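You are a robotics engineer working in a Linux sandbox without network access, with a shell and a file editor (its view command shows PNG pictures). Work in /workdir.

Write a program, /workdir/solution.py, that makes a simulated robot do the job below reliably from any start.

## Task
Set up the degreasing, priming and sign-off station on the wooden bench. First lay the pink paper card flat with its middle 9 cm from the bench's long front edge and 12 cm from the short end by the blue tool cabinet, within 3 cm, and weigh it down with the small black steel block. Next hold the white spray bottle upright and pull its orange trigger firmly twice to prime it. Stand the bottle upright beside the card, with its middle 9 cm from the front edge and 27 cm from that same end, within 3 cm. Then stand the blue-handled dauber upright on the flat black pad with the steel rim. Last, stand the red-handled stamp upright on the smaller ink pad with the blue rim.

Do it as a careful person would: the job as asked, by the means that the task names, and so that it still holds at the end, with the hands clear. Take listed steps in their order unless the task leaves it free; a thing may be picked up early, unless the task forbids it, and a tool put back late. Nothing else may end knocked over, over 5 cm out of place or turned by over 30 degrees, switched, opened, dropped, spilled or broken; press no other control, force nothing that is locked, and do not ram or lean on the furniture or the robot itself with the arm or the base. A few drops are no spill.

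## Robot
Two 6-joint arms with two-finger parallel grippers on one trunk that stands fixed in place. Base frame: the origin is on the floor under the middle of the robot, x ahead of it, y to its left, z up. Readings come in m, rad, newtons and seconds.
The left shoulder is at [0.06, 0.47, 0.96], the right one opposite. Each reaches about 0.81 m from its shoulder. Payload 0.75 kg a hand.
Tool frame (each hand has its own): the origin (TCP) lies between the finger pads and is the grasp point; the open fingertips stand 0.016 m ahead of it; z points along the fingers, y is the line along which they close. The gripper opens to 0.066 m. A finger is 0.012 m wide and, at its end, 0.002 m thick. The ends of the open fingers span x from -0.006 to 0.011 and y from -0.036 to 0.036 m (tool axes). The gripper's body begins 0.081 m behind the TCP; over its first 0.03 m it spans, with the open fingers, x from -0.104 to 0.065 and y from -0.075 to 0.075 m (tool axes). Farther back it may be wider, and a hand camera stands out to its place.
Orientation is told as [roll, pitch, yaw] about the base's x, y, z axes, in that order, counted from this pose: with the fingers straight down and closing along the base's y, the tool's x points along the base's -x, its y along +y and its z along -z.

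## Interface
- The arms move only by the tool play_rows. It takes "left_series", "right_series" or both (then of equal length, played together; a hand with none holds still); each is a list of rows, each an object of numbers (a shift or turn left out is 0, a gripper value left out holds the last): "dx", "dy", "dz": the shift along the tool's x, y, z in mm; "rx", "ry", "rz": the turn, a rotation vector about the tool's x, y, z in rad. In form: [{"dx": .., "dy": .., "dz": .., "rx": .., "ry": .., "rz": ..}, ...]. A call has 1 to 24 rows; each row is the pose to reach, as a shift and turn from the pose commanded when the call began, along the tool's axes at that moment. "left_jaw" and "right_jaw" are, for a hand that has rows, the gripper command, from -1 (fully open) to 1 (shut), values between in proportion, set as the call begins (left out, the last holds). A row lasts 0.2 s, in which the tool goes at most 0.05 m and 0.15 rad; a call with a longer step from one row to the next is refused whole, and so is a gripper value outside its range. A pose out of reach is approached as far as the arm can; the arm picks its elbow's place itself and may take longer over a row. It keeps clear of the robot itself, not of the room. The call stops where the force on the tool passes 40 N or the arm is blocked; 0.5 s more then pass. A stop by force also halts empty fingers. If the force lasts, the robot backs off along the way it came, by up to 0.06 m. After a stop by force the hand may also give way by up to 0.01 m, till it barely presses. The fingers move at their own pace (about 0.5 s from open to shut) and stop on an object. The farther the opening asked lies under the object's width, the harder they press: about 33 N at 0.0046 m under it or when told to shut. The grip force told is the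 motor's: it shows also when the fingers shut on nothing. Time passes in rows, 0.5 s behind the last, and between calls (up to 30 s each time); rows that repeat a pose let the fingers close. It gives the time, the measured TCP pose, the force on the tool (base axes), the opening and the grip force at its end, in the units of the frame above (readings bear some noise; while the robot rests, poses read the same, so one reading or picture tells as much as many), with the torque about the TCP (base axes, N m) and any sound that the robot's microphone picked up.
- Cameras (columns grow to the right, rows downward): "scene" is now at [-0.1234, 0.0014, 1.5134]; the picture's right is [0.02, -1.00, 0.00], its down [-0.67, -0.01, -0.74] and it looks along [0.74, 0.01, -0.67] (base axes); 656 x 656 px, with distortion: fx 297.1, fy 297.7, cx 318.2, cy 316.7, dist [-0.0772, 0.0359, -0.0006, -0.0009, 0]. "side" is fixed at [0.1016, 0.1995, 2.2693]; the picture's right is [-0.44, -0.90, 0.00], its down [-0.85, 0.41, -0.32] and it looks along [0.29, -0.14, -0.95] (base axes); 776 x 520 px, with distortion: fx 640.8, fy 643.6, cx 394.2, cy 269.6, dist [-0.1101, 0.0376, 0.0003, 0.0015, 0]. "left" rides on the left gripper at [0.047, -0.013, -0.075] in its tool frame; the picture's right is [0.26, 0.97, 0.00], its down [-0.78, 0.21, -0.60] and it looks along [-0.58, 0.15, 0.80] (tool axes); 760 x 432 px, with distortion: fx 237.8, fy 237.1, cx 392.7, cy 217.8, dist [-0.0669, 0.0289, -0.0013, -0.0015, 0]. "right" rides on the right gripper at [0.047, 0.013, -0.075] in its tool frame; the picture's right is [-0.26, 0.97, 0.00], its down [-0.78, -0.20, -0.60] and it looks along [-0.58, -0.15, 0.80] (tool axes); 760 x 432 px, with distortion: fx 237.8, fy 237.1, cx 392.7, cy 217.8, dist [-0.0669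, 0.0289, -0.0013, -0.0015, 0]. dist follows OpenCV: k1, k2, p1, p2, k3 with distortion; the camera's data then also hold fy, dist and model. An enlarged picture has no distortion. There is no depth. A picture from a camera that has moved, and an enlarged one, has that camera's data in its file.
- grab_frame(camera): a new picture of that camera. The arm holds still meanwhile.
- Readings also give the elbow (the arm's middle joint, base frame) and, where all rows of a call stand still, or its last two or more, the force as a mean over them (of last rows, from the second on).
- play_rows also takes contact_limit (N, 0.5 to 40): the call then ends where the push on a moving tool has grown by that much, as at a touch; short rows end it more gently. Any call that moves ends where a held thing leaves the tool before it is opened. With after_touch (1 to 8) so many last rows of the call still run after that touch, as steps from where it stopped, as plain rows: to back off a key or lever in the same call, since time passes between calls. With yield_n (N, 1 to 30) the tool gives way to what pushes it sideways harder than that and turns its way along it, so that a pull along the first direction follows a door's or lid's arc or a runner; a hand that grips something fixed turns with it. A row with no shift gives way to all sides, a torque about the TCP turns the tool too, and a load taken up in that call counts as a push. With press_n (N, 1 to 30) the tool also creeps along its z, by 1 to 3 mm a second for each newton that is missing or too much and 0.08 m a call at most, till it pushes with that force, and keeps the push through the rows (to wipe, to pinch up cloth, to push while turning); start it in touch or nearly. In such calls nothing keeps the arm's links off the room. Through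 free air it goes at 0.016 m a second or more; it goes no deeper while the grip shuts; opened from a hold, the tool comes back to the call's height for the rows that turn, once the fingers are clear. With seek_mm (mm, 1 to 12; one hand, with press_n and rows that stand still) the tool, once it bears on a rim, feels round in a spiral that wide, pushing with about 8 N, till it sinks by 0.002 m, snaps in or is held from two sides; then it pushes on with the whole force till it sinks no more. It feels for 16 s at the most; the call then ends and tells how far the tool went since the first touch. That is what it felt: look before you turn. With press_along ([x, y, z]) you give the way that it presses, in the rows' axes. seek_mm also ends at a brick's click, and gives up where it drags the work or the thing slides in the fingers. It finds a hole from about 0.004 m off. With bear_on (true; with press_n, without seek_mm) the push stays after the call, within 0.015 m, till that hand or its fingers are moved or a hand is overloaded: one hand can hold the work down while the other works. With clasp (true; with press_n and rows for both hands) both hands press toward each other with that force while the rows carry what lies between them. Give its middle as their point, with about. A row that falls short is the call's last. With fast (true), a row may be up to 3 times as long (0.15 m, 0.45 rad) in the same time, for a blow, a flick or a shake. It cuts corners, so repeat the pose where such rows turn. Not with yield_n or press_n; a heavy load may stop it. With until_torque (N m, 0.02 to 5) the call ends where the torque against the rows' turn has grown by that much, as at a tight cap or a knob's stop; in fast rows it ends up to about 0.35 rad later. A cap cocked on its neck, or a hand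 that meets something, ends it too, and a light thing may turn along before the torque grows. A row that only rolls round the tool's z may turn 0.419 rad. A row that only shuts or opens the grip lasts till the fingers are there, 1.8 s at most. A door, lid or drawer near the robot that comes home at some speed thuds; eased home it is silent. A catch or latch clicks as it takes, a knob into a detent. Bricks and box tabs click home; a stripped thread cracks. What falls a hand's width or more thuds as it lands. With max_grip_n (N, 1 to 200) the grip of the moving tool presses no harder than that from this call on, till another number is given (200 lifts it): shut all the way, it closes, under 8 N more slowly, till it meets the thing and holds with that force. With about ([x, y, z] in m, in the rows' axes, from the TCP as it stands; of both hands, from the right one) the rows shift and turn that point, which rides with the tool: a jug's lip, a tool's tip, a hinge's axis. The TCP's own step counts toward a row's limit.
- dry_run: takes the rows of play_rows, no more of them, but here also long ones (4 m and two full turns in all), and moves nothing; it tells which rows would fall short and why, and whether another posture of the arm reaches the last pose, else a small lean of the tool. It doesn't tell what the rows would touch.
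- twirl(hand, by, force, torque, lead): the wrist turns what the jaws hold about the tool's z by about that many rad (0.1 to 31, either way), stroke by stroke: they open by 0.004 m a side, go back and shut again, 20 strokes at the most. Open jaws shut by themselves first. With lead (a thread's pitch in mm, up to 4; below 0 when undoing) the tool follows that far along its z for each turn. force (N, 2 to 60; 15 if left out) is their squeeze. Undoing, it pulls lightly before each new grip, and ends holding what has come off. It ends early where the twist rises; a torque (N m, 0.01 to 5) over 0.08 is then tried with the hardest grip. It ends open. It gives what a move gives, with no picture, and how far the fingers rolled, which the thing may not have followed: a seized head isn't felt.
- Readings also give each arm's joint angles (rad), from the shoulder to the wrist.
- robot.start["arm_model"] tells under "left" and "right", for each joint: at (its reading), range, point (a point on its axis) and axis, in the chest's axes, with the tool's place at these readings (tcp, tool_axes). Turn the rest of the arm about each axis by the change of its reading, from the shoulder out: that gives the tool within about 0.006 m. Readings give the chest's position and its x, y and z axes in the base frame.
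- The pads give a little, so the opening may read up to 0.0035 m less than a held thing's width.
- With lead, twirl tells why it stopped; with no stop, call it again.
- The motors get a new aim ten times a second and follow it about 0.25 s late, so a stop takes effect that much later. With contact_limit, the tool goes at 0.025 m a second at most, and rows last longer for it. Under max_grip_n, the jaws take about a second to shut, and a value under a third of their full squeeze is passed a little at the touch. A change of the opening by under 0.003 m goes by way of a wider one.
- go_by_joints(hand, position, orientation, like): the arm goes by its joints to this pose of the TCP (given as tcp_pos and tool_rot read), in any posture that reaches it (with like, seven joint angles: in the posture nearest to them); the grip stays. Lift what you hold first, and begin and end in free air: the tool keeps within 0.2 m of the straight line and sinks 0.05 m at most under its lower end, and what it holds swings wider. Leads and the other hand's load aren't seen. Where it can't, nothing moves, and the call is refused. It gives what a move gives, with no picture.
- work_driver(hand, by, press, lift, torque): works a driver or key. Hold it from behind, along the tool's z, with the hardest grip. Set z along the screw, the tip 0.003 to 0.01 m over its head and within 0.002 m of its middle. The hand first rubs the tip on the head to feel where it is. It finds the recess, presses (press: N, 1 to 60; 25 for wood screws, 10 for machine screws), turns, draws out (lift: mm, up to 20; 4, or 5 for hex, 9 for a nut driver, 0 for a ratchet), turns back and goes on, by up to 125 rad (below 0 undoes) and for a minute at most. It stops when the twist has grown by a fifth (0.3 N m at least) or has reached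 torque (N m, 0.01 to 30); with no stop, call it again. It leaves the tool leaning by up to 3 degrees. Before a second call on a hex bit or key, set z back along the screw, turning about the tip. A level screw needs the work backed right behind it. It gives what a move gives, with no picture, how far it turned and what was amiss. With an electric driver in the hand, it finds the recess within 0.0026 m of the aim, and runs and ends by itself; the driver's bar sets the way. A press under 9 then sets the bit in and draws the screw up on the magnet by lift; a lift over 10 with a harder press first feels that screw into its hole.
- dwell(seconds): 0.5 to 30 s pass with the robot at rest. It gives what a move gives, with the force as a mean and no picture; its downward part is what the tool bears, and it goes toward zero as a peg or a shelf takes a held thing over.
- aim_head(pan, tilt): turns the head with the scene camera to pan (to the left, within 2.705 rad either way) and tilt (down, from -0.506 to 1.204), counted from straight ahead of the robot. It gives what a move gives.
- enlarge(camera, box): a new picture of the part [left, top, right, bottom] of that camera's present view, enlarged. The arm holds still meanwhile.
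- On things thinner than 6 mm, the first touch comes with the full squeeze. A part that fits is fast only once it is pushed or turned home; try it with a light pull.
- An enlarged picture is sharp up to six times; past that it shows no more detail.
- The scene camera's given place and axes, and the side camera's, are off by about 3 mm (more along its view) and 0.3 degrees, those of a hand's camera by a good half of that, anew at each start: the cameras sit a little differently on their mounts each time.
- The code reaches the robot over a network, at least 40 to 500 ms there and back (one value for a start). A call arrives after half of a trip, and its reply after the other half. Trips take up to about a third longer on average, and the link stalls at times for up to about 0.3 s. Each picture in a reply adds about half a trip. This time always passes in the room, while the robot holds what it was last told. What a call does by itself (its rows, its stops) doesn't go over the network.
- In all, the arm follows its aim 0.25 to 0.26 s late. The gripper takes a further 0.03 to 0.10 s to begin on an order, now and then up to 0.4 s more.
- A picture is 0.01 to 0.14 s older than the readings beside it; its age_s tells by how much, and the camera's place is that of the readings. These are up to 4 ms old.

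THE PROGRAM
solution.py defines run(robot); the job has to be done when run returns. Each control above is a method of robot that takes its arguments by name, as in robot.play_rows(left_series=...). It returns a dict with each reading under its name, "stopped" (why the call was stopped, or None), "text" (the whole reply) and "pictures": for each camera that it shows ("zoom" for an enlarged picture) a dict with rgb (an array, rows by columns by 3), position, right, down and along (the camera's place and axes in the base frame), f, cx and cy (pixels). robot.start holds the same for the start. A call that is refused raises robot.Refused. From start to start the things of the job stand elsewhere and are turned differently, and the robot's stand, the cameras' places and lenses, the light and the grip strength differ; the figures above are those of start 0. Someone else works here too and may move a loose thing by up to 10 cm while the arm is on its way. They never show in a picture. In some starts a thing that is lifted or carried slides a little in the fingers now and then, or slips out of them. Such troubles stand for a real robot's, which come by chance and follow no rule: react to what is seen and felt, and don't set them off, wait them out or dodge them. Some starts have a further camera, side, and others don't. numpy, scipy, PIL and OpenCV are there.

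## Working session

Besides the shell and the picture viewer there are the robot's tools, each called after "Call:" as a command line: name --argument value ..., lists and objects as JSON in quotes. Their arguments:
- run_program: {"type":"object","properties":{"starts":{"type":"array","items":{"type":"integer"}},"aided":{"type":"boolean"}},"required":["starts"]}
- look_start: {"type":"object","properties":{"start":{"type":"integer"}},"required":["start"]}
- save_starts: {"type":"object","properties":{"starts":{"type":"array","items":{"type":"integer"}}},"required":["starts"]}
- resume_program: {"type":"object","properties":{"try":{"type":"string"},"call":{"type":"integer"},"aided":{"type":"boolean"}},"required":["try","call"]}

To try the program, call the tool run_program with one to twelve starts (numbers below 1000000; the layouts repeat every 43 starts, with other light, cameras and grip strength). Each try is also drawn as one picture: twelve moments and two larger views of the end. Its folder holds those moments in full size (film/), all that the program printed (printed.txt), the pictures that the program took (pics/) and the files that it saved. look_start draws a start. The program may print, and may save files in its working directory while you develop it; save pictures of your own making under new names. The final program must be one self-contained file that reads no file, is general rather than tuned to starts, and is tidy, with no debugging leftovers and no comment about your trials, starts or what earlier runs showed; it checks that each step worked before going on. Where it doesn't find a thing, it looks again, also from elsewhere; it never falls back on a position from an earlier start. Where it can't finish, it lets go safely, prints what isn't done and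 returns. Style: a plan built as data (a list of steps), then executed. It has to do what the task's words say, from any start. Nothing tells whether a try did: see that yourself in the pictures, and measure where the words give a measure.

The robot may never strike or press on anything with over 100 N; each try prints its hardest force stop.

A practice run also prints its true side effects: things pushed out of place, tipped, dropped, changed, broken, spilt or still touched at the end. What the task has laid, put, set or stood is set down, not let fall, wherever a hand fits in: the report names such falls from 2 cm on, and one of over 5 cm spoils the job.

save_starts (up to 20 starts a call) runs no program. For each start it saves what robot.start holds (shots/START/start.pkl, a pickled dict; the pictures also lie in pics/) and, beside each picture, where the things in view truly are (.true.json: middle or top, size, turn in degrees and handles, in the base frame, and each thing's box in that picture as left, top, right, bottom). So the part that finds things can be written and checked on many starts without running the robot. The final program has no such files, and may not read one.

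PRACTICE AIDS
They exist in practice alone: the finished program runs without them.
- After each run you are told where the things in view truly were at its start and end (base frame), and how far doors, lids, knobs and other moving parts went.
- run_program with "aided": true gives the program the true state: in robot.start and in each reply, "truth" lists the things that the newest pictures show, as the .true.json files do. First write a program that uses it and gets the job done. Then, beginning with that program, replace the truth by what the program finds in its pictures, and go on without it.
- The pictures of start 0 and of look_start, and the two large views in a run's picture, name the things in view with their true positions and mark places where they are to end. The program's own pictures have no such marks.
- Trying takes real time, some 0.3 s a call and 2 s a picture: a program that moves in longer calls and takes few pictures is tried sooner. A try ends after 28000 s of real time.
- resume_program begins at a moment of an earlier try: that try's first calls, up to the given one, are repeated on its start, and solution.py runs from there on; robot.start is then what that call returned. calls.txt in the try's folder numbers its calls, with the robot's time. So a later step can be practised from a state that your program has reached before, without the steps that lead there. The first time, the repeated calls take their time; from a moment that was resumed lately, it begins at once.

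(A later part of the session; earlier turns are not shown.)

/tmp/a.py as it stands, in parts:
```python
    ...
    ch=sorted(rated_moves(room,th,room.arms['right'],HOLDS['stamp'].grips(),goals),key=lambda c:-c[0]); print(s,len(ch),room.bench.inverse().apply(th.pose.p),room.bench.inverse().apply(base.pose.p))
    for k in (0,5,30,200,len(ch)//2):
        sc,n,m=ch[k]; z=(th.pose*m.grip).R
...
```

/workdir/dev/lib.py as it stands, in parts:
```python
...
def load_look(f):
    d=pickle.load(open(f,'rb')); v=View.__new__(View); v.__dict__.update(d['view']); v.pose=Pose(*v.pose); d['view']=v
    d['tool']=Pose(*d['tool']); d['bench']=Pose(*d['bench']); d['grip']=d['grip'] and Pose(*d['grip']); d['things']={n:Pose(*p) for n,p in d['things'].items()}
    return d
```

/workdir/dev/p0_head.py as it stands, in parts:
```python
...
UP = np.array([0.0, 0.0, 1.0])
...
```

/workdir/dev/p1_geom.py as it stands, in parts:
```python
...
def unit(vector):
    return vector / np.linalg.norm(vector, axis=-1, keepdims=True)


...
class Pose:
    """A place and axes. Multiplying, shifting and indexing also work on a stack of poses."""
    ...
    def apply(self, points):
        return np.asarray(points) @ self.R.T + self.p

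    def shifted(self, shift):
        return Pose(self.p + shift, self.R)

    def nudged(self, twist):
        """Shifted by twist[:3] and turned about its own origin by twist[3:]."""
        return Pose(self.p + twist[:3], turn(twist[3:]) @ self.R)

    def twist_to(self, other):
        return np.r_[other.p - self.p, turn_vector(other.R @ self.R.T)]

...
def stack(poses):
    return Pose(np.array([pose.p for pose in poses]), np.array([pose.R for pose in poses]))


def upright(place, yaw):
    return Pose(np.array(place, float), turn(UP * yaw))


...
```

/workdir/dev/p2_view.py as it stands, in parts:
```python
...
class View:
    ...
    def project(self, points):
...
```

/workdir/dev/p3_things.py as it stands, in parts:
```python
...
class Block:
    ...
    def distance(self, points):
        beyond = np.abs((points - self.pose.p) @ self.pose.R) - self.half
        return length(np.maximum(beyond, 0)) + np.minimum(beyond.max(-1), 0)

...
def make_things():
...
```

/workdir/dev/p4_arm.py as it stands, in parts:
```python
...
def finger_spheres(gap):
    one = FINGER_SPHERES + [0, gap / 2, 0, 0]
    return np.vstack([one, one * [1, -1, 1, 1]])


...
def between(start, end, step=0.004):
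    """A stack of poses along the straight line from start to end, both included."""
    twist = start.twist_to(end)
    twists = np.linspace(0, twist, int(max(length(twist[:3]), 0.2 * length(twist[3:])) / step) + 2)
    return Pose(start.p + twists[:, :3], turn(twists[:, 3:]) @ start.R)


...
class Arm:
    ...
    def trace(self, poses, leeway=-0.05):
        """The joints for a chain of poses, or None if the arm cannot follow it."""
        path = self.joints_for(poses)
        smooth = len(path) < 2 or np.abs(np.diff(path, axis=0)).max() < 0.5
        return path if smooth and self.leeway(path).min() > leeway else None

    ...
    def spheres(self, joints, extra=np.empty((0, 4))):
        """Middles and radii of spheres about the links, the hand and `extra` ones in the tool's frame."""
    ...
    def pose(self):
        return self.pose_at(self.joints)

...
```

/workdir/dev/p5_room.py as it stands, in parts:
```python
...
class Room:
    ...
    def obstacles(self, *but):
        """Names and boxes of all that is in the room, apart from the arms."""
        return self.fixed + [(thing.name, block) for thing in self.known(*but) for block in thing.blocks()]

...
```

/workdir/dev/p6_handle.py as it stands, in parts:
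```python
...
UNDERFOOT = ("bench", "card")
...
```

```bash
cd /workdir; cat >> /tmp/a.py <<'E'
E
python3 - <<'E'
s=open('/tmp/a.py').read()
i=s.index("    for k in (0,5")
s=s[:i]+'''    for k in (0,len(ch)//3):
        sc,n,m=ch[k]; z=(th.pose*m.grip).R
        print('  ',round(sc,2),f"h{np.degrees(np.arctan2(z[1,2],z[0,2])):.0f} t{np.degrees(np.arccos(-z[2,2])):.0f} turn {np.degrees(th.pose.twist_to(m.goal)[5]):.0f}")
        level=m.goal.p[2]+0.026; first,last=(upright([*p.p[:2],level],p.yaw) for p in (th.pose,m.goal)); aside=unit(np.cross(UP,last.p-first.p))
        for share in 0.25,0.5:
          for d in 0,0.03,0.06,0.1:
            via=first.nudged(first.twist_to(last)*share).shifted(aside*d); poses=stack([*between(first,via,0.008),*between(via,last,0.008)[1:]])
            skin=(poses[:,None]*Pose(th.skin-UP*0.012)).p
            c=min((b.distance(skin).min(),nm) for nm,b in room.obstacles(th) if nm not in UNDERFOOT)
            p=m.arm.trace(poses*m.grip,0.0); a=None
            if p is not None:
                mid,r=m.arm.spheres(p,finger_spheres(0.026)); a=min(((b.distance(mid)-r).min(),nm) for nm,b in room.obstacles(th))
            print('      ',share,d,round(c[0]*1000),c[1],a and (round(a[0]*1000),a[1]))
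'''
open('/tmp/a.py','w').write(s)
E
python3 /tmp/a.py; python3 - <<'E'
exec(open('/workdir/dev/lib.py').read())
T=make_things(); ims=[]
for f in ['021_start5/look012','021_start5/look024','021_start5/look086','020_start21/look093','020_start12/look015','019_start4/look015']:
    fs=glob.glob(f'/workdir/runs/{f}.pkl')
    if not fs: continue
    d=load_look(fs[0]); p=d['things']['ink pad']; v=d['view']; c=v.project(p.p).astype(int); K=3
    x0,y0=max(c[0]-85,0),max(c[1]-65,0)
    im=cv2.resize(v.rgb[y0:y0+130,x0:x0+170,::-1],None,fx=K,fy=K,interpolation=cv2.INTER_CUBIC); im=np.clip(im*1.3,0,255).astype(np.uint8)
    for _,h in T['ink pad'].parts: cv2.polylines(im,[cv2.convexHull(((v.project(p.apply(h))-[x0,y0]+0.33)*K).astype(np.int32))],True,(0,255,0),1)
    ims.append(im)
while len(ims)%3: ims.append(ims[0]*0)
cv2.imwrite('/workdir/m.png',np.vstack([np.hstack(ims[i:i+3]) for i in range(0,len(ims),3)]))
E
```

```text
20 141 [0.28  0.084 0.   ] [0.235 0.273 0.   ]
   1.23 h49 t60 turn 28
       0.25 0 0 oven dial (-10, 'oven handle')
       0.25 0.03 6 oven dial (-8, 'oven handle')
       0.25 0.06 6 oven dial (-5, 'oven handle')
       0.25 0.1 6 oven dial (-4, 'oven handle')
       0.5 0 0 oven dial (-10, 'oven handle')
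       0.5 0.03 2 oven dial (-10, 'oven handle')
       0.5 0.06 6 oven dial (-8, 'oven handle')
       0.5 0.1 6 oven dial (-6, 'oven handle')
   0.72 h29 t52 turn 48
       0.25 0 0 oven dial (-16, 'oven handle')
       0.25 0.03 6 oven dial (-16, 'oven handle')
       0.25 0.06 6 oven dial (-16, 'oven handle')
       0.25 0.1 6 oven dial (-16, 'oven handle')
       0.5 0 0 oven dial (-16, 'oven handle')
       0.5 0.03 2 oven dial (-16, 'oven handle')
       0.5 0.06 6 oven dial (-16, 'oven handle')
       0.5 0.1 6 oven dial (-16, 'oven handle')
29 390 [0.291 0.081 0.   ] [0.213 0.176 0.   ]
   1.07 h36 t52 turn 9
       0.25 0 0 oven dial (-17, 'oven handle')
       0.25 0.03 0 oven dial (-16, 'oven handle')
       0.25 0.06 0 oven dial (-16, 'oven handle')
       0.25 0.1 0 oven dial (-16, 'oven handle')
       0.5 0 0 oven dial (-17, 'oven handle')
       0.5 0.03 0 oven dial (-17, 'oven handle')
       0.5 0.06 0 oven dial (-16, 'oven handle')
       0.5 0.1 0 oven dial (-16, 'oven handle')
   0.57 h36 t60 turn 39
       0.25 0 0 oven dial (-10, 'oven handle')
       0.25 0.03 0 oven dial (-6, 'oven handle')
       0.25 0.06 0 oven dial (-6, 'oven handle')
       0.25 0.1 0 oven dial (-6, 'oven handle')
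       0.5 0 0 oven dial (-10, 'oven handle')
       0.5 0.03 0 oven dial (-8, 'oven handle')
       0.5 0.06 0 oven dial (-6, 'oven handle')
       0.5 0.1 0 oven dial (-6, 'oven handle')
39 119 [0.22 0.2  0.  ] [0.277 0.102 0.   ]
   0.84 h59 t52 turn -34
       0.25 0 0 oven dial (-12, 'oven handle')
       0.25 0.03 0 oven dial (-12, 'oven handle')
       0.25 0.06 0 oven dial (-14, 'oven handle')
       0.25 0.1 -6 oven (-19, 'oven')
       0.5 0 0 oven dial (-12, 'oven handle')
       0.5 0.03 0 oven dial (-13, 'oven handle')
       0.5 0.06 0 oven dial (-15, 'oven handle')
       0.5 0.1 -24 oven (-24, 'oven')
   0.53 h69 t52 turn -34
       0.25 0 5 oven dial (-11, 'oven handle')
       0.25 0.03 5 oven dial (-12, 'oven handle')
       0.25 0.06 4 oven dial (-15, 'oven handle')
       0.25 0.1 -8 oven None
       0.5 0 5 oven dial (-11, 'oven handle')
       0.5 0.03 5 oven dial (-14, 'oven handle')
       0.5 0.06 0 oven dial (-17, 'oven handle')
       0.5 0.1 -24 oven (-36, 'oven')
```

View /workdir/m.png

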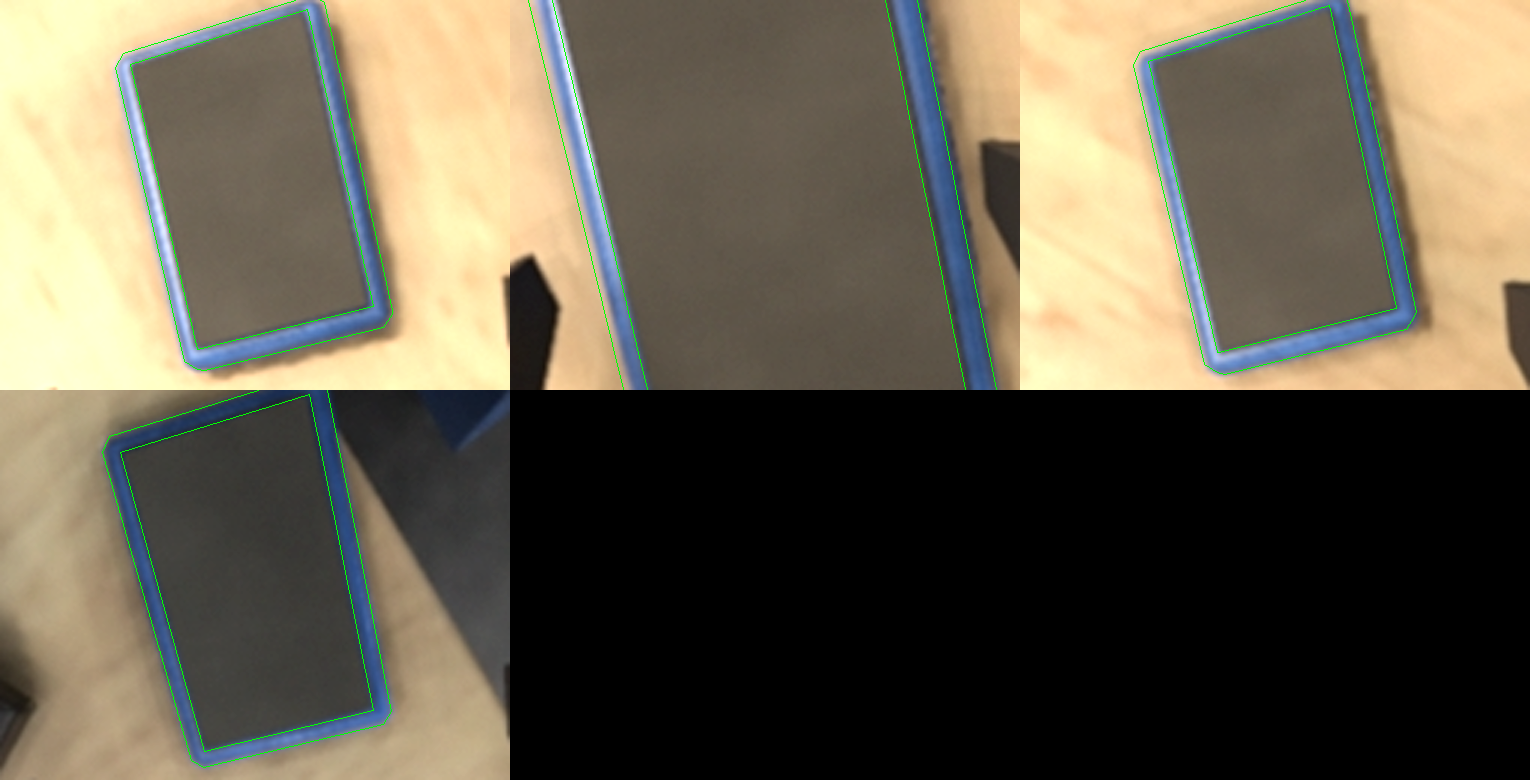

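```bash
cd /workdir; ls; wc -l dev/p*.py; cat dev/p0_head.py dev/p1_geom.py dev/p2_view.py
```

```text
dev
dev_bak1
dev_bak2
dev_bak3
m.png
m_scene.png
m_side.png
pics
runs
shots
solution.py
start0
tab.py
tab2.py
   37 dev/p0_head.py
   89 dev/p1_geom.py
  226 dev/p2_view.py
  244 dev/p3_things.py
  307 dev/p4_arm.py
  299 dev/p5_room.py
  313 dev/p6_handle.py
  283 dev/p7_steps.py
 1798 total
"""Sets up the degreasing, priming and sign-off station.

The head camera finds the bench and the things on it and maps the wood grain. Pictures from the hands are
matched against that map, which tells where a hand truly is. Every move is checked against a model of the
room before it is played, and every step of PLAN is checked before the next one begins.
Units are metres, radians and newtons; places are in the base frame unless they are said to be on the bench.
"""
import copy
import itertools
from collections import Counter
from dataclasses import dataclass, field

import cv2
import numpy as np
from scipy.spatial.transform import Rotation

UP = np.array([0.0, 0.0, 1.0])
FINGERS_DOWN = np.diag([-1.0, 1.0, -1.0])
BENCH_HEIGHT = 0.9
BENCH_THICKNESS = 0.04
OVEN_FRONT = 0.33

# What the arms keep out of besides the loose things, as x, y and z ranges on the bench.
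FURNISHINGS = {
    "bench": ((0.0, 0.7), (0.0, 2.4), (-0.9, 0.0)),
    "oven": ((OVEN_FRONT, 0.75), (0.035, 0.42), (0.0, 0.53)),
    "oven handle": ((0.253, OVEN_FRONT), (0.05, 0.08), (0.195, 0.43)),
    "oven dial": ((0.302, OVEN_FRONT), (0.09, 0.13), (0.05, 0.095)),
    "cabinet": ((0.18, 0.8), (-0.9, -0.17), (-0.9, 0.14)),
    "jug": ((0.238, 0.39), (0.53, 0.65), (0.0, 0.145)),
    "cup": ((0.083, 0.157), (0.873, 0.947), (0.0, 0.1)),
    "back of the bench": ((0.245, 0.7), (0.7, 1.4), (0.0, 0.065)),
    "scale": ((0.05, 0.29), (1.03, 1.23), (0.0, 0.025)),
}
# The robot's own trunk, and the space in front of it in which the work is looked for, in the base frame.
TRUNK = (-0.4, 0.17), (-0.65, 0.65), (0.0, 0.87)
WORK_SPACE = (0.31, 0.75), (-0.5, 0.6), (0.86, 0.92)


# ---------------------------------------------------------------- geometry

class Trouble(Exception):
    """Something did not work as it should."""


class Moved(Trouble):
    """A thing is not where it was seen before, and its new place is known."""


def turn(vector):
    return Rotation.from_rotvec(vector).as_matrix()


def turn_vector(matrix):
    return Rotation.from_matrix(matrix).as_rotvec()


def length(vector):
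    return np.linalg.norm(vector, axis=-1)


def unit(vector):
    return vector / np.linalg.norm(vector, axis=-1, keepdims=True)


def ramp(value, low, high):
    return np.clip((value - low) / (high - low), 0.0, 1.0)


@dataclass
class Pose:
    """A place and axes. Multiplying, shifting and indexing also work on a stack of poses."""
    p: np.ndarray
    R: np.ndarray = field(default_factory=lambda: np.eye(3))

    def __mul__(self, other):
        return Pose(self.p + (self.R @ other.p[..., None])[..., 0], self.R @ other.R)

    def __getitem__(self, index):
        return Pose(self.p[index], self.R[index])

    def inverse(self):
        return Pose(-self.R.T @ self.p, self.R.T)

    def apply(self, points):
        return np.asarray(points) @ self.R.T + self.p

    def shifted(self, shift):
        return Pose(self.p + shift, self.R)

    def nudged(self, twist):
        """Shifted by twist[:3] and turned about its own origin by twist[3:]."""
        return Pose(self.p + twist[:3], turn(twist[3:]) @ self.R)

    def twist_to(self, other):
        return np.r_[other.p - self.p, turn_vector(other.R @ self.R.T)]

    @property
    def yaw(self):
        return np.arctan2(self.R[1, 0] - self.R[0, 1], self.R[0, 0] + self.R[1, 1])


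def stack(poses):
    return Pose(np.array([pose.p for pose in poses]), np.array([pose.R for pose in poses]))


def upright(place, yaw):
    return Pose(np.array(place, float), turn(UP * yaw))


def corners(xs, ys, zs):
    return np.array(list(itertools.product(xs, ys, zs)), float)


def slab(size_x, size_y, bottom, top, rounding=0.0):
    """Corner points of a box about the z axis, with its upright edges rounded off."""
    x, y = size_x / 2, size_y / 2
    return np.vstack([corners((-x, x), (rounding - y, y - rounding), (bottom, top)),
                      corners((rounding - x, x - rounding), (-y, y), (bottom, top))])


def rings(*levels):
    """Points of a round body, from (height, radius) or (height, radius along x, radius along y)."""
    angle = np.arange(16) * np.pi / 8
    return np.vstack([np.c_[level[1] * np.cos(angle), level[-1] * np.sin(angle), np.full(16, level[0])]
                      for level in levels])


# ---------------------------------------------------------------- pictures

WOOD_TINT = np.array([0.72, 0.62, 0.48], np.float32)


class View:
    """A picture with its camera. `hidden` marks the pixels that the robot's own fingers cover."""

    def __init__(self, picture):
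        self.rgb = picture["rgb"]
        u, _, vt = np.linalg.svd(np.column_stack([picture["right"], picture["down"], picture["along"]]))
        self.pose = Pose(np.array(picture["position"], float), u @ vt)
        self.focal = np.array([picture["f"], picture.get("fy", picture["f"])])
        self.centre = np.array([picture["cx"], picture["cy"]])
        self.dist = np.array(picture.get("dist", np.zeros(5)), float)
        self.hidden = np.zeros(self.rgb.shape[:2], np.uint8)
        self.wood = WOOD_TINT * 230

    def placed(self, pose):
        view = copy.copy(self)
        view.pose = pose
        return view

    def project(self, points):
        local = (np.asarray(points) - self.pose.p) @ self.pose.R
        x, y = np.moveaxis(local[..., :2] / np.maximum(local[..., 2:], 1e-3), -1, 0)
        k1, k2, p1, p2 = self.dist[:4]
        r2 = np.minimum(x * x + y * y, 9.0)
        gain = 1 + k1 * r2 + k2 * r2 * r2
        bent = np.stack([x * gain + 2 * p1 * x * y + p2 * (r2 + 2 * x * x),
                         y * gain + 2 * p2 * x * y + p1 * (r2 + 2 * y * y)], -1)
        return np.clip(bent * self.focal + self.centre, -2e4, 2e4)

    def on_level(self, pixels, height):
        """The points at this height that are seen at these pixels."""
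        matrix = np.array([[self.focal[0], 0, self.centre[0]], [0, self.focal[1], self.centre[1]], [0, 0, 1]])
        flat = cv2.undistortPoints(np.array(pixels, float).reshape(-1, 1, 2), matrix, self.dist)[:, 0]
        rays = np.c_[flat, np.ones(len(flat))] @ self.pose.R.T
        return self.pose.p + rays * (height - self.pose.p[2]) / np.minimum(rays[:, 2:], -1e-3)

    def sample(self, points):
        """Colours at a grid of points, and which of the points are in view."""
        pixels = self.project(points).astype(np.float32)
        colours = cv2.remap(self.rgb, pixels, None, cv2.INTER_LINEAR)
        hidden = cv2.remap(self.hidden, pixels, None, cv2.INTER_NEAREST, borderValue=1)
        return colours.astype(np.float32), hidden == 0

    def balance_on(self, bench):
        """Notes what colour the bench's wood has in this picture."""
        colours, seen = self.sample(level_grid(bench, np.arange(0.005, 0.3, 0.005), np.arange(0.005, 1.0, 0.005)))
        rgb = colours[seen] + 1
        r, g, b = rgb.T
        woody = rgb[(r > 1.03 * g) & (r < 1.45 * g) & (g > 1.06 * b) & (g < 1.8 * b) & (g > 45)]
        if len(woody) > 30:
            warmth = np.log(woody[:, 0] / woody[:, 2])
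            woody = woody[warmth > np.percentile(warmth, 85) - 0.14]
            self.wood = np.median(woody[woody[:, 1] >= np.percentile(woody[:, 1], 30)], axis=0)

    def balanced(self, points):
        """As sample, with the colour cast taken out: the bench's wood becomes WOOD_TINT."""
        colours, seen = self.sample(points)
        return (colours + 4) / (self.wood + 4) * WOOD_TINT, seen

    def covered(self, hulls, margin=3):
        """The same picture with these convex bodies marked as hiding what is behind them."""
        view = copy.copy(self)
        view.hidden = self.hidden.copy()
        for hull in hulls:
            hull = hull[(hull - self.pose.p) @ self.pose.R[:, 2] > 0.003]
            if len(hull):
                outline = cv2.convexHull(self.project(hull).astype(np.int32))
                cv2.fillConvexPoly(view.hidden, outline, 1)
                cv2.polylines(view.hidden, [outline], True, 1, 2 * margin + 1)
        return view


def cue(name, colours):
    """How much each balanced colour looks like the named one, from 0 to 1."""
    r, g, b = np.moveaxis(colours, -1, 0)
    if name == "wood":
        return (ramp(np.abs(np.log(r / g) - 0.15), 0.2, 0.1) * ramp(np.abs(np.log(g / b) - 0.28), 0.22, 0.13)
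                * ramp(g, 0.2, 0.34))
    if name == "pink":
        return ramp(r / g, 1.25, 1.45) * ramp(b / g, 0.9, 1.06) * ramp(b / r, 0.42, 0.55) * ramp(r, 0.2, 0.3)
    if name == "red":
        return ramp(r / g, 1.6, 2.4) * ramp(g / b, 1.7, 1.35) * ramp(b / r, 0.6, 0.45) * ramp(r, 0.12, 0.2)
    if name == "orange":
        return ramp(r / g, 1.3, 1.5) * ramp(g / b, 1.1, 1.3) * ramp(r, 0.12, 0.2)
    if name == "blue":
        return ramp(b / r, 1.25, 1.9) * ramp(b / g, 1.1, 1.35) * ramp(b, 0.12, 0.22)
    if name == "white":
        return ramp(g / b, 1.24, 1.16) * ramp(r / b, 0.7, 0.8) * ramp(r / g, 1.35, 1.25) * ramp(g, 0.16, 0.26)
    value, palest = colours.max(-1), {"dark": 0.33, "drab": 0.6}[name]
    grey = ramp(r / b, 1.42, 1.28) * ramp(value, palest + 0.15, palest)
    return np.maximum(ramp(value, 0.36, 0.22), grey) * ramp(b / r, 1.9, 1.4) * ramp(r / g, 1.9, 1.4)


def level_grid(frame, xs, ys):
    x, y = np.meshgrid(xs, ys, indexing="ij")
    return frame.apply(np.stack([x, y, np.zeros_like(x)], -1))


def fit_line(along, across):
    """Slope and offset of the line that most of the points lie on."""
    slopes = np.linspace(-0.2, 0.2, 81)
    offsets = np.median(across - slopes[:, None] * along, axis=1)
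    misses = np.abs(across - slopes[:, None] * along - offsets[:, None])
    close = misses[np.argmax((misses < 0.003).sum(1))] < 0.003
    if close.mean() < 0.4:
        raise Trouble("the bench's edges are not clear in the picture")
    return np.polyfit(along[close], across[close], 1)


def find_bench(view):
    """The bench's frame: at the right front corner of its top, x away from the robot, y along the front edge."""
    view.balance_on(Pose(np.array([0.4, -0.2, BENCH_HEIGHT])))
    xs, ys = np.arange(0.15, 1.0, 0.002), np.arange(-0.8, 0.7, 0.002)
    colours, seen = view.balanced(level_grid(Pose(UP * BENCH_HEIGHT), xs, ys))
    wood = cv2.morphologyEx(((cue("wood", colours) > 0.4) & seen).astype(np.uint8), cv2.MORPH_OPEN, np.ones((3, 3)))
    count, labels = cv2.connectedComponents(wood)
    areas = np.bincount(labels[xs > 0.4].ravel(), minlength=count)[1:]
    if count < 2 or areas.max() < 10000:
        raise Trouble("the bench is not in view")
    top = labels == 1 + np.argmax(areas)
    columns = np.flatnonzero(top.any(0))[25:375]
    rim = np.c_[xs[top.argmax(0)[columns]] - 0.001, ys[columns], np.full(len(columns), BENCH_HEIGHT)]
    lower_rim = view.on_level(view.project(rim), BENCH_HEIGHT - BENCH_THICKNESS)
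    slope, front = fit_line(lower_rim[:, 1], lower_rim[:, 0])
    rows = np.flatnonzero(top.any(1) & (xs > front + 0.02) & (xs < front + 0.3))
    end_slope, end = fit_line(xs[rows], ys[top.argmax(1)[rows]] - 0.001)
    corner = np.linalg.solve([[1, -slope], [-end_slope, 1]], [front, end])
    return upright([*corner, BENCH_HEIGHT], -np.arctan(slope))


class GrainMap:
    """The bench's wood grain seen from above; a hand's picture is matched against it."""
    CELL = 0.0015
    PATCH = 28
    BORDER = 44

    def __init__(self, bench):
        self.bench = bench
        self.xs = np.arange(-self.BORDER, 220 + self.BORDER) * self.CELL
        self.ys = np.arange(-self.BORDER, 680 + self.BORDER) * self.CELL
        self.points = level_grid(bench, self.xs, self.ys)
        self.inside = np.outer((self.xs > 0.008) & (self.xs < 0.32), (self.ys > 0.008) & (self.ys < 1.02))
        self.grain = np.zeros(self.inside.shape, np.float32)
        self.known = np.zeros(self.inside.shape, np.float32)

    def grain_in(self, view, inside=True):
        colours, seen = view.balanced(self.points)
        offset = self.points - view.pose.p
        sharp = (offset ** 2).sum(-1) / np.abs(offset[..., 2]) / view.focal[0] < 0.004
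        wood = ((cue("wood", colours) > 0.5) & seen & sharp & inside).astype(np.uint8)
        wood = cv2.erode(cv2.morphologyEx(wood, cv2.MORPH_CLOSE, np.ones((3, 3))), np.ones((5, 5))).astype(np.float32)
        shade = np.log(colours.sum(-1)) * wood
        fine, coarse = (cv2.GaussianBlur(shade, (0, 0), s) / (cv2.GaussianBlur(wood, (0, 0), s) + 1e-6)
                        for s in (0.9, 3.5))
        return (np.tanh((fine - coarse) / 0.03) * wood).astype(np.float32), wood

    def add(self, view):
        grain, known = self.grain_in(view, self.inside)
        fresh = known > self.known
        self.grain[fresh], self.known[fresh] = grain[fresh], 1.0

    def likeness(self, view, reach):
        """Middles of the picture's patches, and how well each fits the map at each shift up to `reach` cells."""
        grain, known = self.grain_in(view)
        size, middles, fits = self.PATCH, [], []
        for i, j in itertools.product(*(range(reach, n - size - reach, size * 2 // 3) for n in known.shape)):
            patch = np.s_[i:i + size, j:j + size]
            window = np.s_[i - reach:i + size + reach, j - reach:j + size + reach]
            if known[patch].mean() < 0.45 or self.known[window].mean() < 0.15:
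                continue
            both, mine, theirs = (cv2.matchTemplate(a, b, cv2.TM_CCORR) for a, b in (
                (self.grain[window], grain[patch]), (self.known[window], grain[patch] ** 2),
                (self.grain[window] ** 2, known[patch])))
            fits.append(both / np.sqrt((np.abs(mine) + 6) * (np.abs(theirs) + 6)))
            middles.append(np.average(self.points[patch].reshape(-1, 3), axis=0, weights=known[patch].ravel()))
        return np.array(middles), np.array(fits)

    def shift_rates(self, points, eye, pivot):
        """By how many cells the points move on the map for each part of a twist of the hand about `pivot`."""
        rays = points - eye
        moves = np.concatenate([np.broadcast_to(np.eye(3), (len(points), 3, 3)),
                                np.cross(np.eye(3), (points - pivot)[:, None])], axis=1)
        moves = moves - rays[:, None] * moves[..., 2:] / rays[:, None, 2:]
        return (moves @ self.bench.R)[..., :2].transpose(0, 2, 1) / self.CELL

    def match(self, view, tool):
        """The tool's true pose and its covariance, from a picture taken at about `tool`; None if nothing fits."""
        mount, first = tool.inverse() * view.pose, tool
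        firmness = np.diag(np.repeat([0.012, 0.06], 3) ** -2)
        random = np.random.default_rng(0)
        for reach in (24, 7, 3):
            eye = tool * mount
            middles, fits = self.likeness(view.placed(eye), reach)
            if len(middles) < 6:
                return None
            rates, side = self.shift_rates(middles, eye.p, tool.p), 2 * reach + 1
            peaks = np.array(np.unravel_index(fits.reshape(len(fits), -1).argmax(1), (side, side))).T
            index = np.arange(len(fits))
            heights = fits[index, peaks[:, 0], peaks[:, 1]]
            shifts = peaks - float(reach)
            for axis, step in enumerate(np.eye(2, dtype=int)):
                before, after = (fits[(index, *np.clip(peaks + s * step, 0, side - 1).T)] for s in (-1, 1))
                shifts[:, axis] += 0.5 * (after - before) / (2 * heights - before - after + 1e-6)
            normal, pull = np.einsum("nij,nik->njk", rates, rates), np.einsum("nij,ni->nj", rates, shifts)
            back = firmness @ tool.twist_to(first)
            odds = np.maximum(heights, 0.01) ** 4
            draws = random.choice(len(fits), (800, 3), p=odds / odds.sum())
            twists = np.linalg.solve(normal[draws].sum(1) + firmness, (pull[draws].sum(1) + back)[..., None])[..., 0]
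            cells = np.rint(np.einsum("nij,hj->hni", rates, twists)).astype(int) + reach
            votes = fits[(index, *np.moveaxis(np.clip(cells, 0, side - 1), -1, 0))] * (np.abs(cells - reach) <= reach).all(-1)
            twist = twists[np.argmax((np.maximum(votes, 0) ** 2).sum(1))]
            for slack in (3.0, 1.5, 1.0):
                miss = length(rates @ twist - shifts)
                weights = 4 * ramp(heights, 0.25, 0.7) / (1 + (miss / slack) ** 2) ** 2
                twist = np.linalg.solve(np.tensordot(weights, normal, 1) + firmness, weights @ pull + back)
            tool = tool.nudged(twist)
        agreeing = ((miss < 1.0) & (heights > 0.45)).sum()
        if agreeing < max(6, 0.3 * len(miss)):
            return None
        return tool, 6 * np.linalg.inv(np.tensordot(weights, normal, 1) + firmness)
```

```bash
cd /workdir; cat dev/p3_things.py
```

```text
# ---------------------------------------------------------------- things

PLAIN_COLOURS = ("drab", "white")


@dataclass(eq=False)
class Thing:
    """A loose thing, described in its own frame, whose origin is the middle of its foot.

    parts: (colour, convex hull), from the bottom up.  boxes: (x range, y range, z range) that bound it.
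    mark: (colour, height, width) of the patch by which it is first spotted.
    home: where it stood before the robot first took it.
    """
    name: str
    parts: list
    boxes: list
    mark: tuple
    symmetry: float = np.pi
    pose: Pose = None
    home: Pose = None

    def __post_init__(self):
        self.points = np.vstack([hull for _, hull in self.parts])
        self.height = self.points[:, 2].max()
        self.radius = length(self.points[:, :2]).max()
        self.flat, self.tall = self.height < 0.02, self.height > 0.2
        step = 0.012 if self.flat else 0.025
        self.skin = np.vstack([corners(*(np.linspace(low, high, int((high - low) / step) + 2) for low, high in box))
                               for box in self.boxes])

    def hulls(self, pose=None):
        return [(pose or self.pose).apply(hull) for _, hull in self.parts]

    def blocks(self, pose=None):
        return [Block.spanning(pose or self.pose, *box) for box in self.boxes]

    def foot(self, pose=None):
        return Block.spanning(pose or self.pose, *self.boxes[0])


@dataclass
class Block:
    """A box that the arms must keep out of."""
    pose: Pose
    half: np.ndarray

    @staticmethod
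    def spanning(frame, *ranges):
        return Block(frame * Pose(np.mean(ranges, axis=1)), np.ptp(ranges, axis=1) / 2)

    def distance(self, points):
        beyond = np.abs((points - self.pose.p) @ self.pose.R) - self.half
        return length(np.maximum(beyond, 0)) + np.minimum(beyond.max(-1), 0)

    def spacing(self, other):
        """The gap between two upright boxes seen from above; below zero, how far they overlap."""
        axes = np.hstack([self.pose.R[:2, :2], other.pose.R[:2, :2]])
        extent = sum(np.abs(axes.T @ box.pose.R[:2, :2]) @ box.half[:2] for box in (self, other))
        return (np.abs((other.pose.p - self.pose.p)[:2] @ axes) - extent).max()


def centred(size_x, size_y, bottom, top):
    return (-size_x / 2, size_x / 2), (-size_y / 2, size_y / 2), (bottom, top)


def profile(outline, width):
    """A flat part of the bottle, from its outline in x and z."""
    return np.array([(x, y, z) for x, z in outline for y in (-width / 2, width / 2)])


def make_things():
    things = [
        Thing("card", [("pink", slab(0.127, 0.076, 0, 0.001))], [centred(0.127, 0.076, 0, 0.002)],
              ("pink", 0.001, 0.06)),
        Thing("bottle",
              [("white", rings((0, 0.047, 0.024), (0.01, 0.053, 0.029), (0.105, 0.053, 0.029), (0.13, 0.043, 0.026),
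                               (0.186, 0.014))),
               ("white", rings((0.186, 0.0135), (0.213, 0.0135))),
               ("orange", profile([(0.030, 0.248), (0.040, 0.248), (0.047, 0.225), (0.040, 0.225)], 0.012)),
               ("orange", profile([(0.040, 0.225), (0.047, 0.225), (0.044, 0.201), (0.038, 0.201)], 0.012)),
               ("orange", rings((0.211, 0.0165), (0.229, 0.0165))),
               ("orange", rings((0.229, 0.011), (0.24, 0.011))),
               ("orange", profile([(0.044, 0.251), (0.058, 0.251), (0.058, 0.267), (0.044, 0.267)], 0.016)),
               ("white", profile([(-0.042, 0.23), (-0.035, 0.262), (-0.027, 0.269), (0.044, 0.27), (0.044, 0.248)],
                                 0.026))],
              [centred(0.106, 0.058, 0, 0.13), centred(0.076, 0.048, 0.13, 0.16), centred(0.05, 0.036, 0.16, 0.185),
               centred(0.03, 0.03, 0.185, 0.23), ((0.034, 0.047), (-0.007, 0.007), (0.2, 0.25)),
               ((-0.042, 0.058), (-0.014, 0.014), (0.232, 0.27))],
              ("orange", 0.22, 0.024), symmetry=2 * np.pi),
        Thing("stamp",
              [("drab", slab(0.062, 0.03, 0, 0.022, 0.003)), ("red", rings((0.022, 0.0075), (0.058, 0.0075))),
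               ("red", rings((0.055, 0.008), (0.061, 0.013), (0.071, 0.013), (0.077, 0.007)))],
              [centred(0.062, 0.03, 0, 0.023), centred(0.015, 0.015, 0.023, 0.056), centred(0.024, 0.024, 0.056, 0.078)],
              ("red", 0.066, 0.02)),
        Thing("dauber",
              [("drab", np.vstack([slab(0.038, 0.028, 0, 0.011), slab(0.042, 0.032, 0.011, 0.02, 0.001)])),
               ("blue", rings((0.02, 0.0108), (0.078, 0.0108), (0.083, 0.007)))],
              [centred(0.042, 0.032, 0, 0.022), centred(0.021, 0.021, 0.022, 0.085)], ("blue", 0.07, 0.018)),
        Thing("ink pad",
              [("blue", slab(0.09, 0.06, 0.001, 0.01, 0.003)), ("drab", slab(0.08, 0.05, 0.012, 0.013))],
              [centred(0.09, 0.06, 0, 0.014)], ("blue", 0.01, 0.09)),
        Thing("primer pad",
              [(None, slab(0.1, 0.08, 0.001, 0.014, 0.003)), ("drab", slab(0.092, 0.072, 0.014, 0.019))],
              [centred(0.1, 0.08, 0, 0.019)], ("dark", 0.018, 0.07)),
        Thing("block",
              [("drab", np.vstack([slab(0.04, 0.03, 0.003, 0.022, 0.003), slab(0.034, 0.024, 0, 0.025)]))],
              [centred(0.04, 0.03, 0, 0.025)], ("dark", 0.014, 0.028)),
    ]
    return {thing.name: thing for thing in things}


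class Silhouette:
    """Compares the picture around one place with how a thing would look there."""
    PIXELS = 26000

    def __init__(self, view, thing, pose, bench, others=(), slack=0.02):
        self.thing, self.eye = thing, view.pose.p
        offsets = pose.apply(thing.points) - self.eye
        along = unit(unit(offsets).mean(0))
        right = unit(np.cross(pose.R[:, 2] + [1e-3, 0, 0], along))
        self.axes = np.column_stack([right, np.cross(along, right), along])
        local = offsets @ self.axes
        depth = np.maximum(local[:, 2:], 0.03)
        self.low = np.clip(((local[:, :2] - slack) / depth).min(0), -1.5, 0)
        span = np.clip(((local[:, :2] + slack) / depth).max(0), 0, 1.5) - self.low
        self.focal = np.sqrt(self.PIXELS / span.prod())
        u, v = np.meshgrid(*(low + np.arange(int(size * self.focal)) / self.focal for low, size in zip(self.low, span)))
        rays = np.stack([u, v, np.ones_like(u)], -1) @ self.axes.T
        self.colours, self.seen = view.balanced(self.eye + rays)
        behind = bench.inverse().apply(self.eye + rays * (bench.p[2] - self.eye[2]) / np.minimum(rays[..., 2:], -1e-3))
        self.on_bench = (behind[..., 0] > 0.002) & (behind[..., 1] > 0.002) & (behind[..., 0] < OVEN_FRONT - 0.005)
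        self.nearest = np.full(u.shape, np.inf, np.float32)
        hulls = [hull for other in others if other.height > 0.005 for hull in other.hulls()]
        for hull in sorted(hulls, key=self.range_of, reverse=True):
            self.paint(self.nearest, hull, self.range_of(hull))
        self.cues, self.telling = [], []
        self.gains = np.zeros((len(thing.parts) + 1, *u.shape), np.float32)
        for gain, (colour, hull) in zip(self.gains[1:], thing.parts):
            self.cues.append(cue(colour, self.colours) if colour else np.full(u.shape, 0.5))
            visible = self.seen & (self.nearest > self.range_of(pose.apply(hull)) + (0.2 if thing.flat else 0.0))
            gain[:] = (2 * self.cues[-1] - 1) * visible
            if colour in PLAIN_COLOURS:
                visible &= self.on_bench & np.isinf(self.nearest)
                gain[:] = 0.5 * np.where(visible, gain, np.minimum(gain, 0))
            self.telling.append(visible)
        self.index = np.arange(u.size)
        ranges = [self.range_of(hull) for hull in thing.hulls(pose)]
        self.order = range(len(ranges)) if thing.flat else np.argsort(ranges)[::-1].tolist()

    def range_of(self, hull):
        return float(length(hull.mean(0) - self.eye))

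    def paint(self, image, hull, value):
        local = (hull - self.eye) @ self.axes
        if local[:, 2].min() > 0.005:
            pixels = np.clip((local[:, :2] / local[:, 2:] - self.low) * self.focal, -3e3, 3e3)
            cv2.fillConvexPoly(image, cv2.convexHull((pixels * 16).astype(np.int32)), value, shift=4)

    def labels(self, pose):
        labels = np.zeros(self.seen.shape, np.uint8)
        hulls = self.thing.hulls(pose)
        for number in self.order:
            self.paint(labels, hulls[number], number + 1)
        return labels

    def score(self, pose):
        return self.gains.ravel()[self.labels(pose).ravel() * np.int64(self.index.size) + self.index].sum()

    def climb(self, pose, twists, scales, reach=0.06):
        """Tries the twists, in ever smaller steps, for as long as they make the thing fit better."""
        start, best = pose.p, self.score(pose)
        moves = [sign * twist for twist in twists for sign in (1, -1)]
        for scale in scales:
            for _ in range(12):
                before = best
                for move in moves:
                    trial = pose.nudged(move * scale)
                    score = self.score(trial) if length(trial.p - start) < reach else -np.inf
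                    if score > best:
                        best, pose = score, trial
                if best == before:
                    break
        return best, pose

    def sighting(self, pose):
        labels = self.labels(pose)
        samples = {}
        for number, (colour, _) in enumerate(self.thing.parts):
            values = self.cues[number][(labels == number + 1) & self.telling[number]]
            samples[colour] = np.r_[samples.get(colour, []), values]
        area = max((labels > 0).sum(), 1)
        shares = [values.mean() for colour, values in samples.items() if colour and len(values) > 0.04 * area]
        halo = (cv2.dilate(labels, np.ones((17, 17))) > 0) & (cv2.dilate(labels, np.ones((7, 7))) == 0)
        halo &= self.seen & self.on_bench & np.isinf(self.nearest)
        spill = cue(self.thing.mark[0], self.colours[halo]).mean() if halo.sum() > 20 else 0.0
        return Sighting(pose, min(shares, default=0.0) - spill, sum(map(len, samples.values())) / area)


@dataclass
class Sighting:
    """A pose, how well the thing there explains the picture (1 at best), and what part of it is in view."""
    pose: Pose
    fit: float
    in_view: float


SLIDES = np.array([[1, 0, 0, 0, 0, 0], [0, 1, 0, 0, 0, 0], [0.7, 0.7, 0, 0, 0, 0], [0.7, -0.7, 0, 0, 0, 0],
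                   [0, 0, 0, 0, 0, 30]]) * 0.001


def fit_thing(view, thing, guess, bench, others, any_turn=False):
    """Where near the guess the thing best fits the picture. A view from beside it does not tell how far off it is."""
    slides = SLIDES
    if thing.tall and view.pose.p[2] < guess.p[2] + 2 * thing.height:
        slides = np.array([np.r_[unit(np.cross(UP, guess.p - view.pose.p)) * 0.001, 0, 0, 0], SLIDES[-1]])
    silhouette = Silhouette(view, thing, guess, bench, others)
    turns, reach = (np.arange(0, thing.symmetry, np.pi / 4), 0.06) if any_turn else ([0.0], 0.03)
    starts = [silhouette.climb(guess.nudged(np.r_[0, 0, 0, UP * angle]), slides, (8, 3), reach) for angle in turns]
    pose = max(starts, key=lambda start: start[0])[1]
    silhouette = Silhouette(view, thing, pose, bench, others, slack=0.012)
    return silhouette.sighting(silhouette.climb(pose, slides, (3, 1.2, 0.5), 0.012)[1])


def spot(view, thing, bench, others):
    """Places where the picture shows a patch like the thing's mark: near its old place, if that is known."""
    colour, height, width = thing.mark
    cell = 0.003
    xs, ys = np.arange(-0.03, 0.33, cell), np.arange(-0.01, 0.98, cell)
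    points = level_grid(bench.shifted(UP * height), xs, ys)
    colours, seen = view.covered([hull for other in others for hull in other.hulls()], 2).balanced(points)
    like = cue(colour, colours) * seen
    size = int(width / cell) | 1
    strength = cv2.blur(like, (size, size)) - 0.7 * cv2.blur(like, (2 * size + 1, 2 * size + 1))
    strength[(xs < 0.0) | (xs > 0.32)] = strength[:, ys < 0.005] = 0
    if thing.pose:
        strength[length((points - thing.pose.p)[..., :2]) > 0.15] = 0
    places = []
    while len(places) < 4 and strength.max() > 0.04:
        place = points[np.unravel_index(strength.argmax(), strength.shape)]
        places.append(place - UP * height)
        strength[length(points - place) < max(width, 0.03)] = 0
    return places
```

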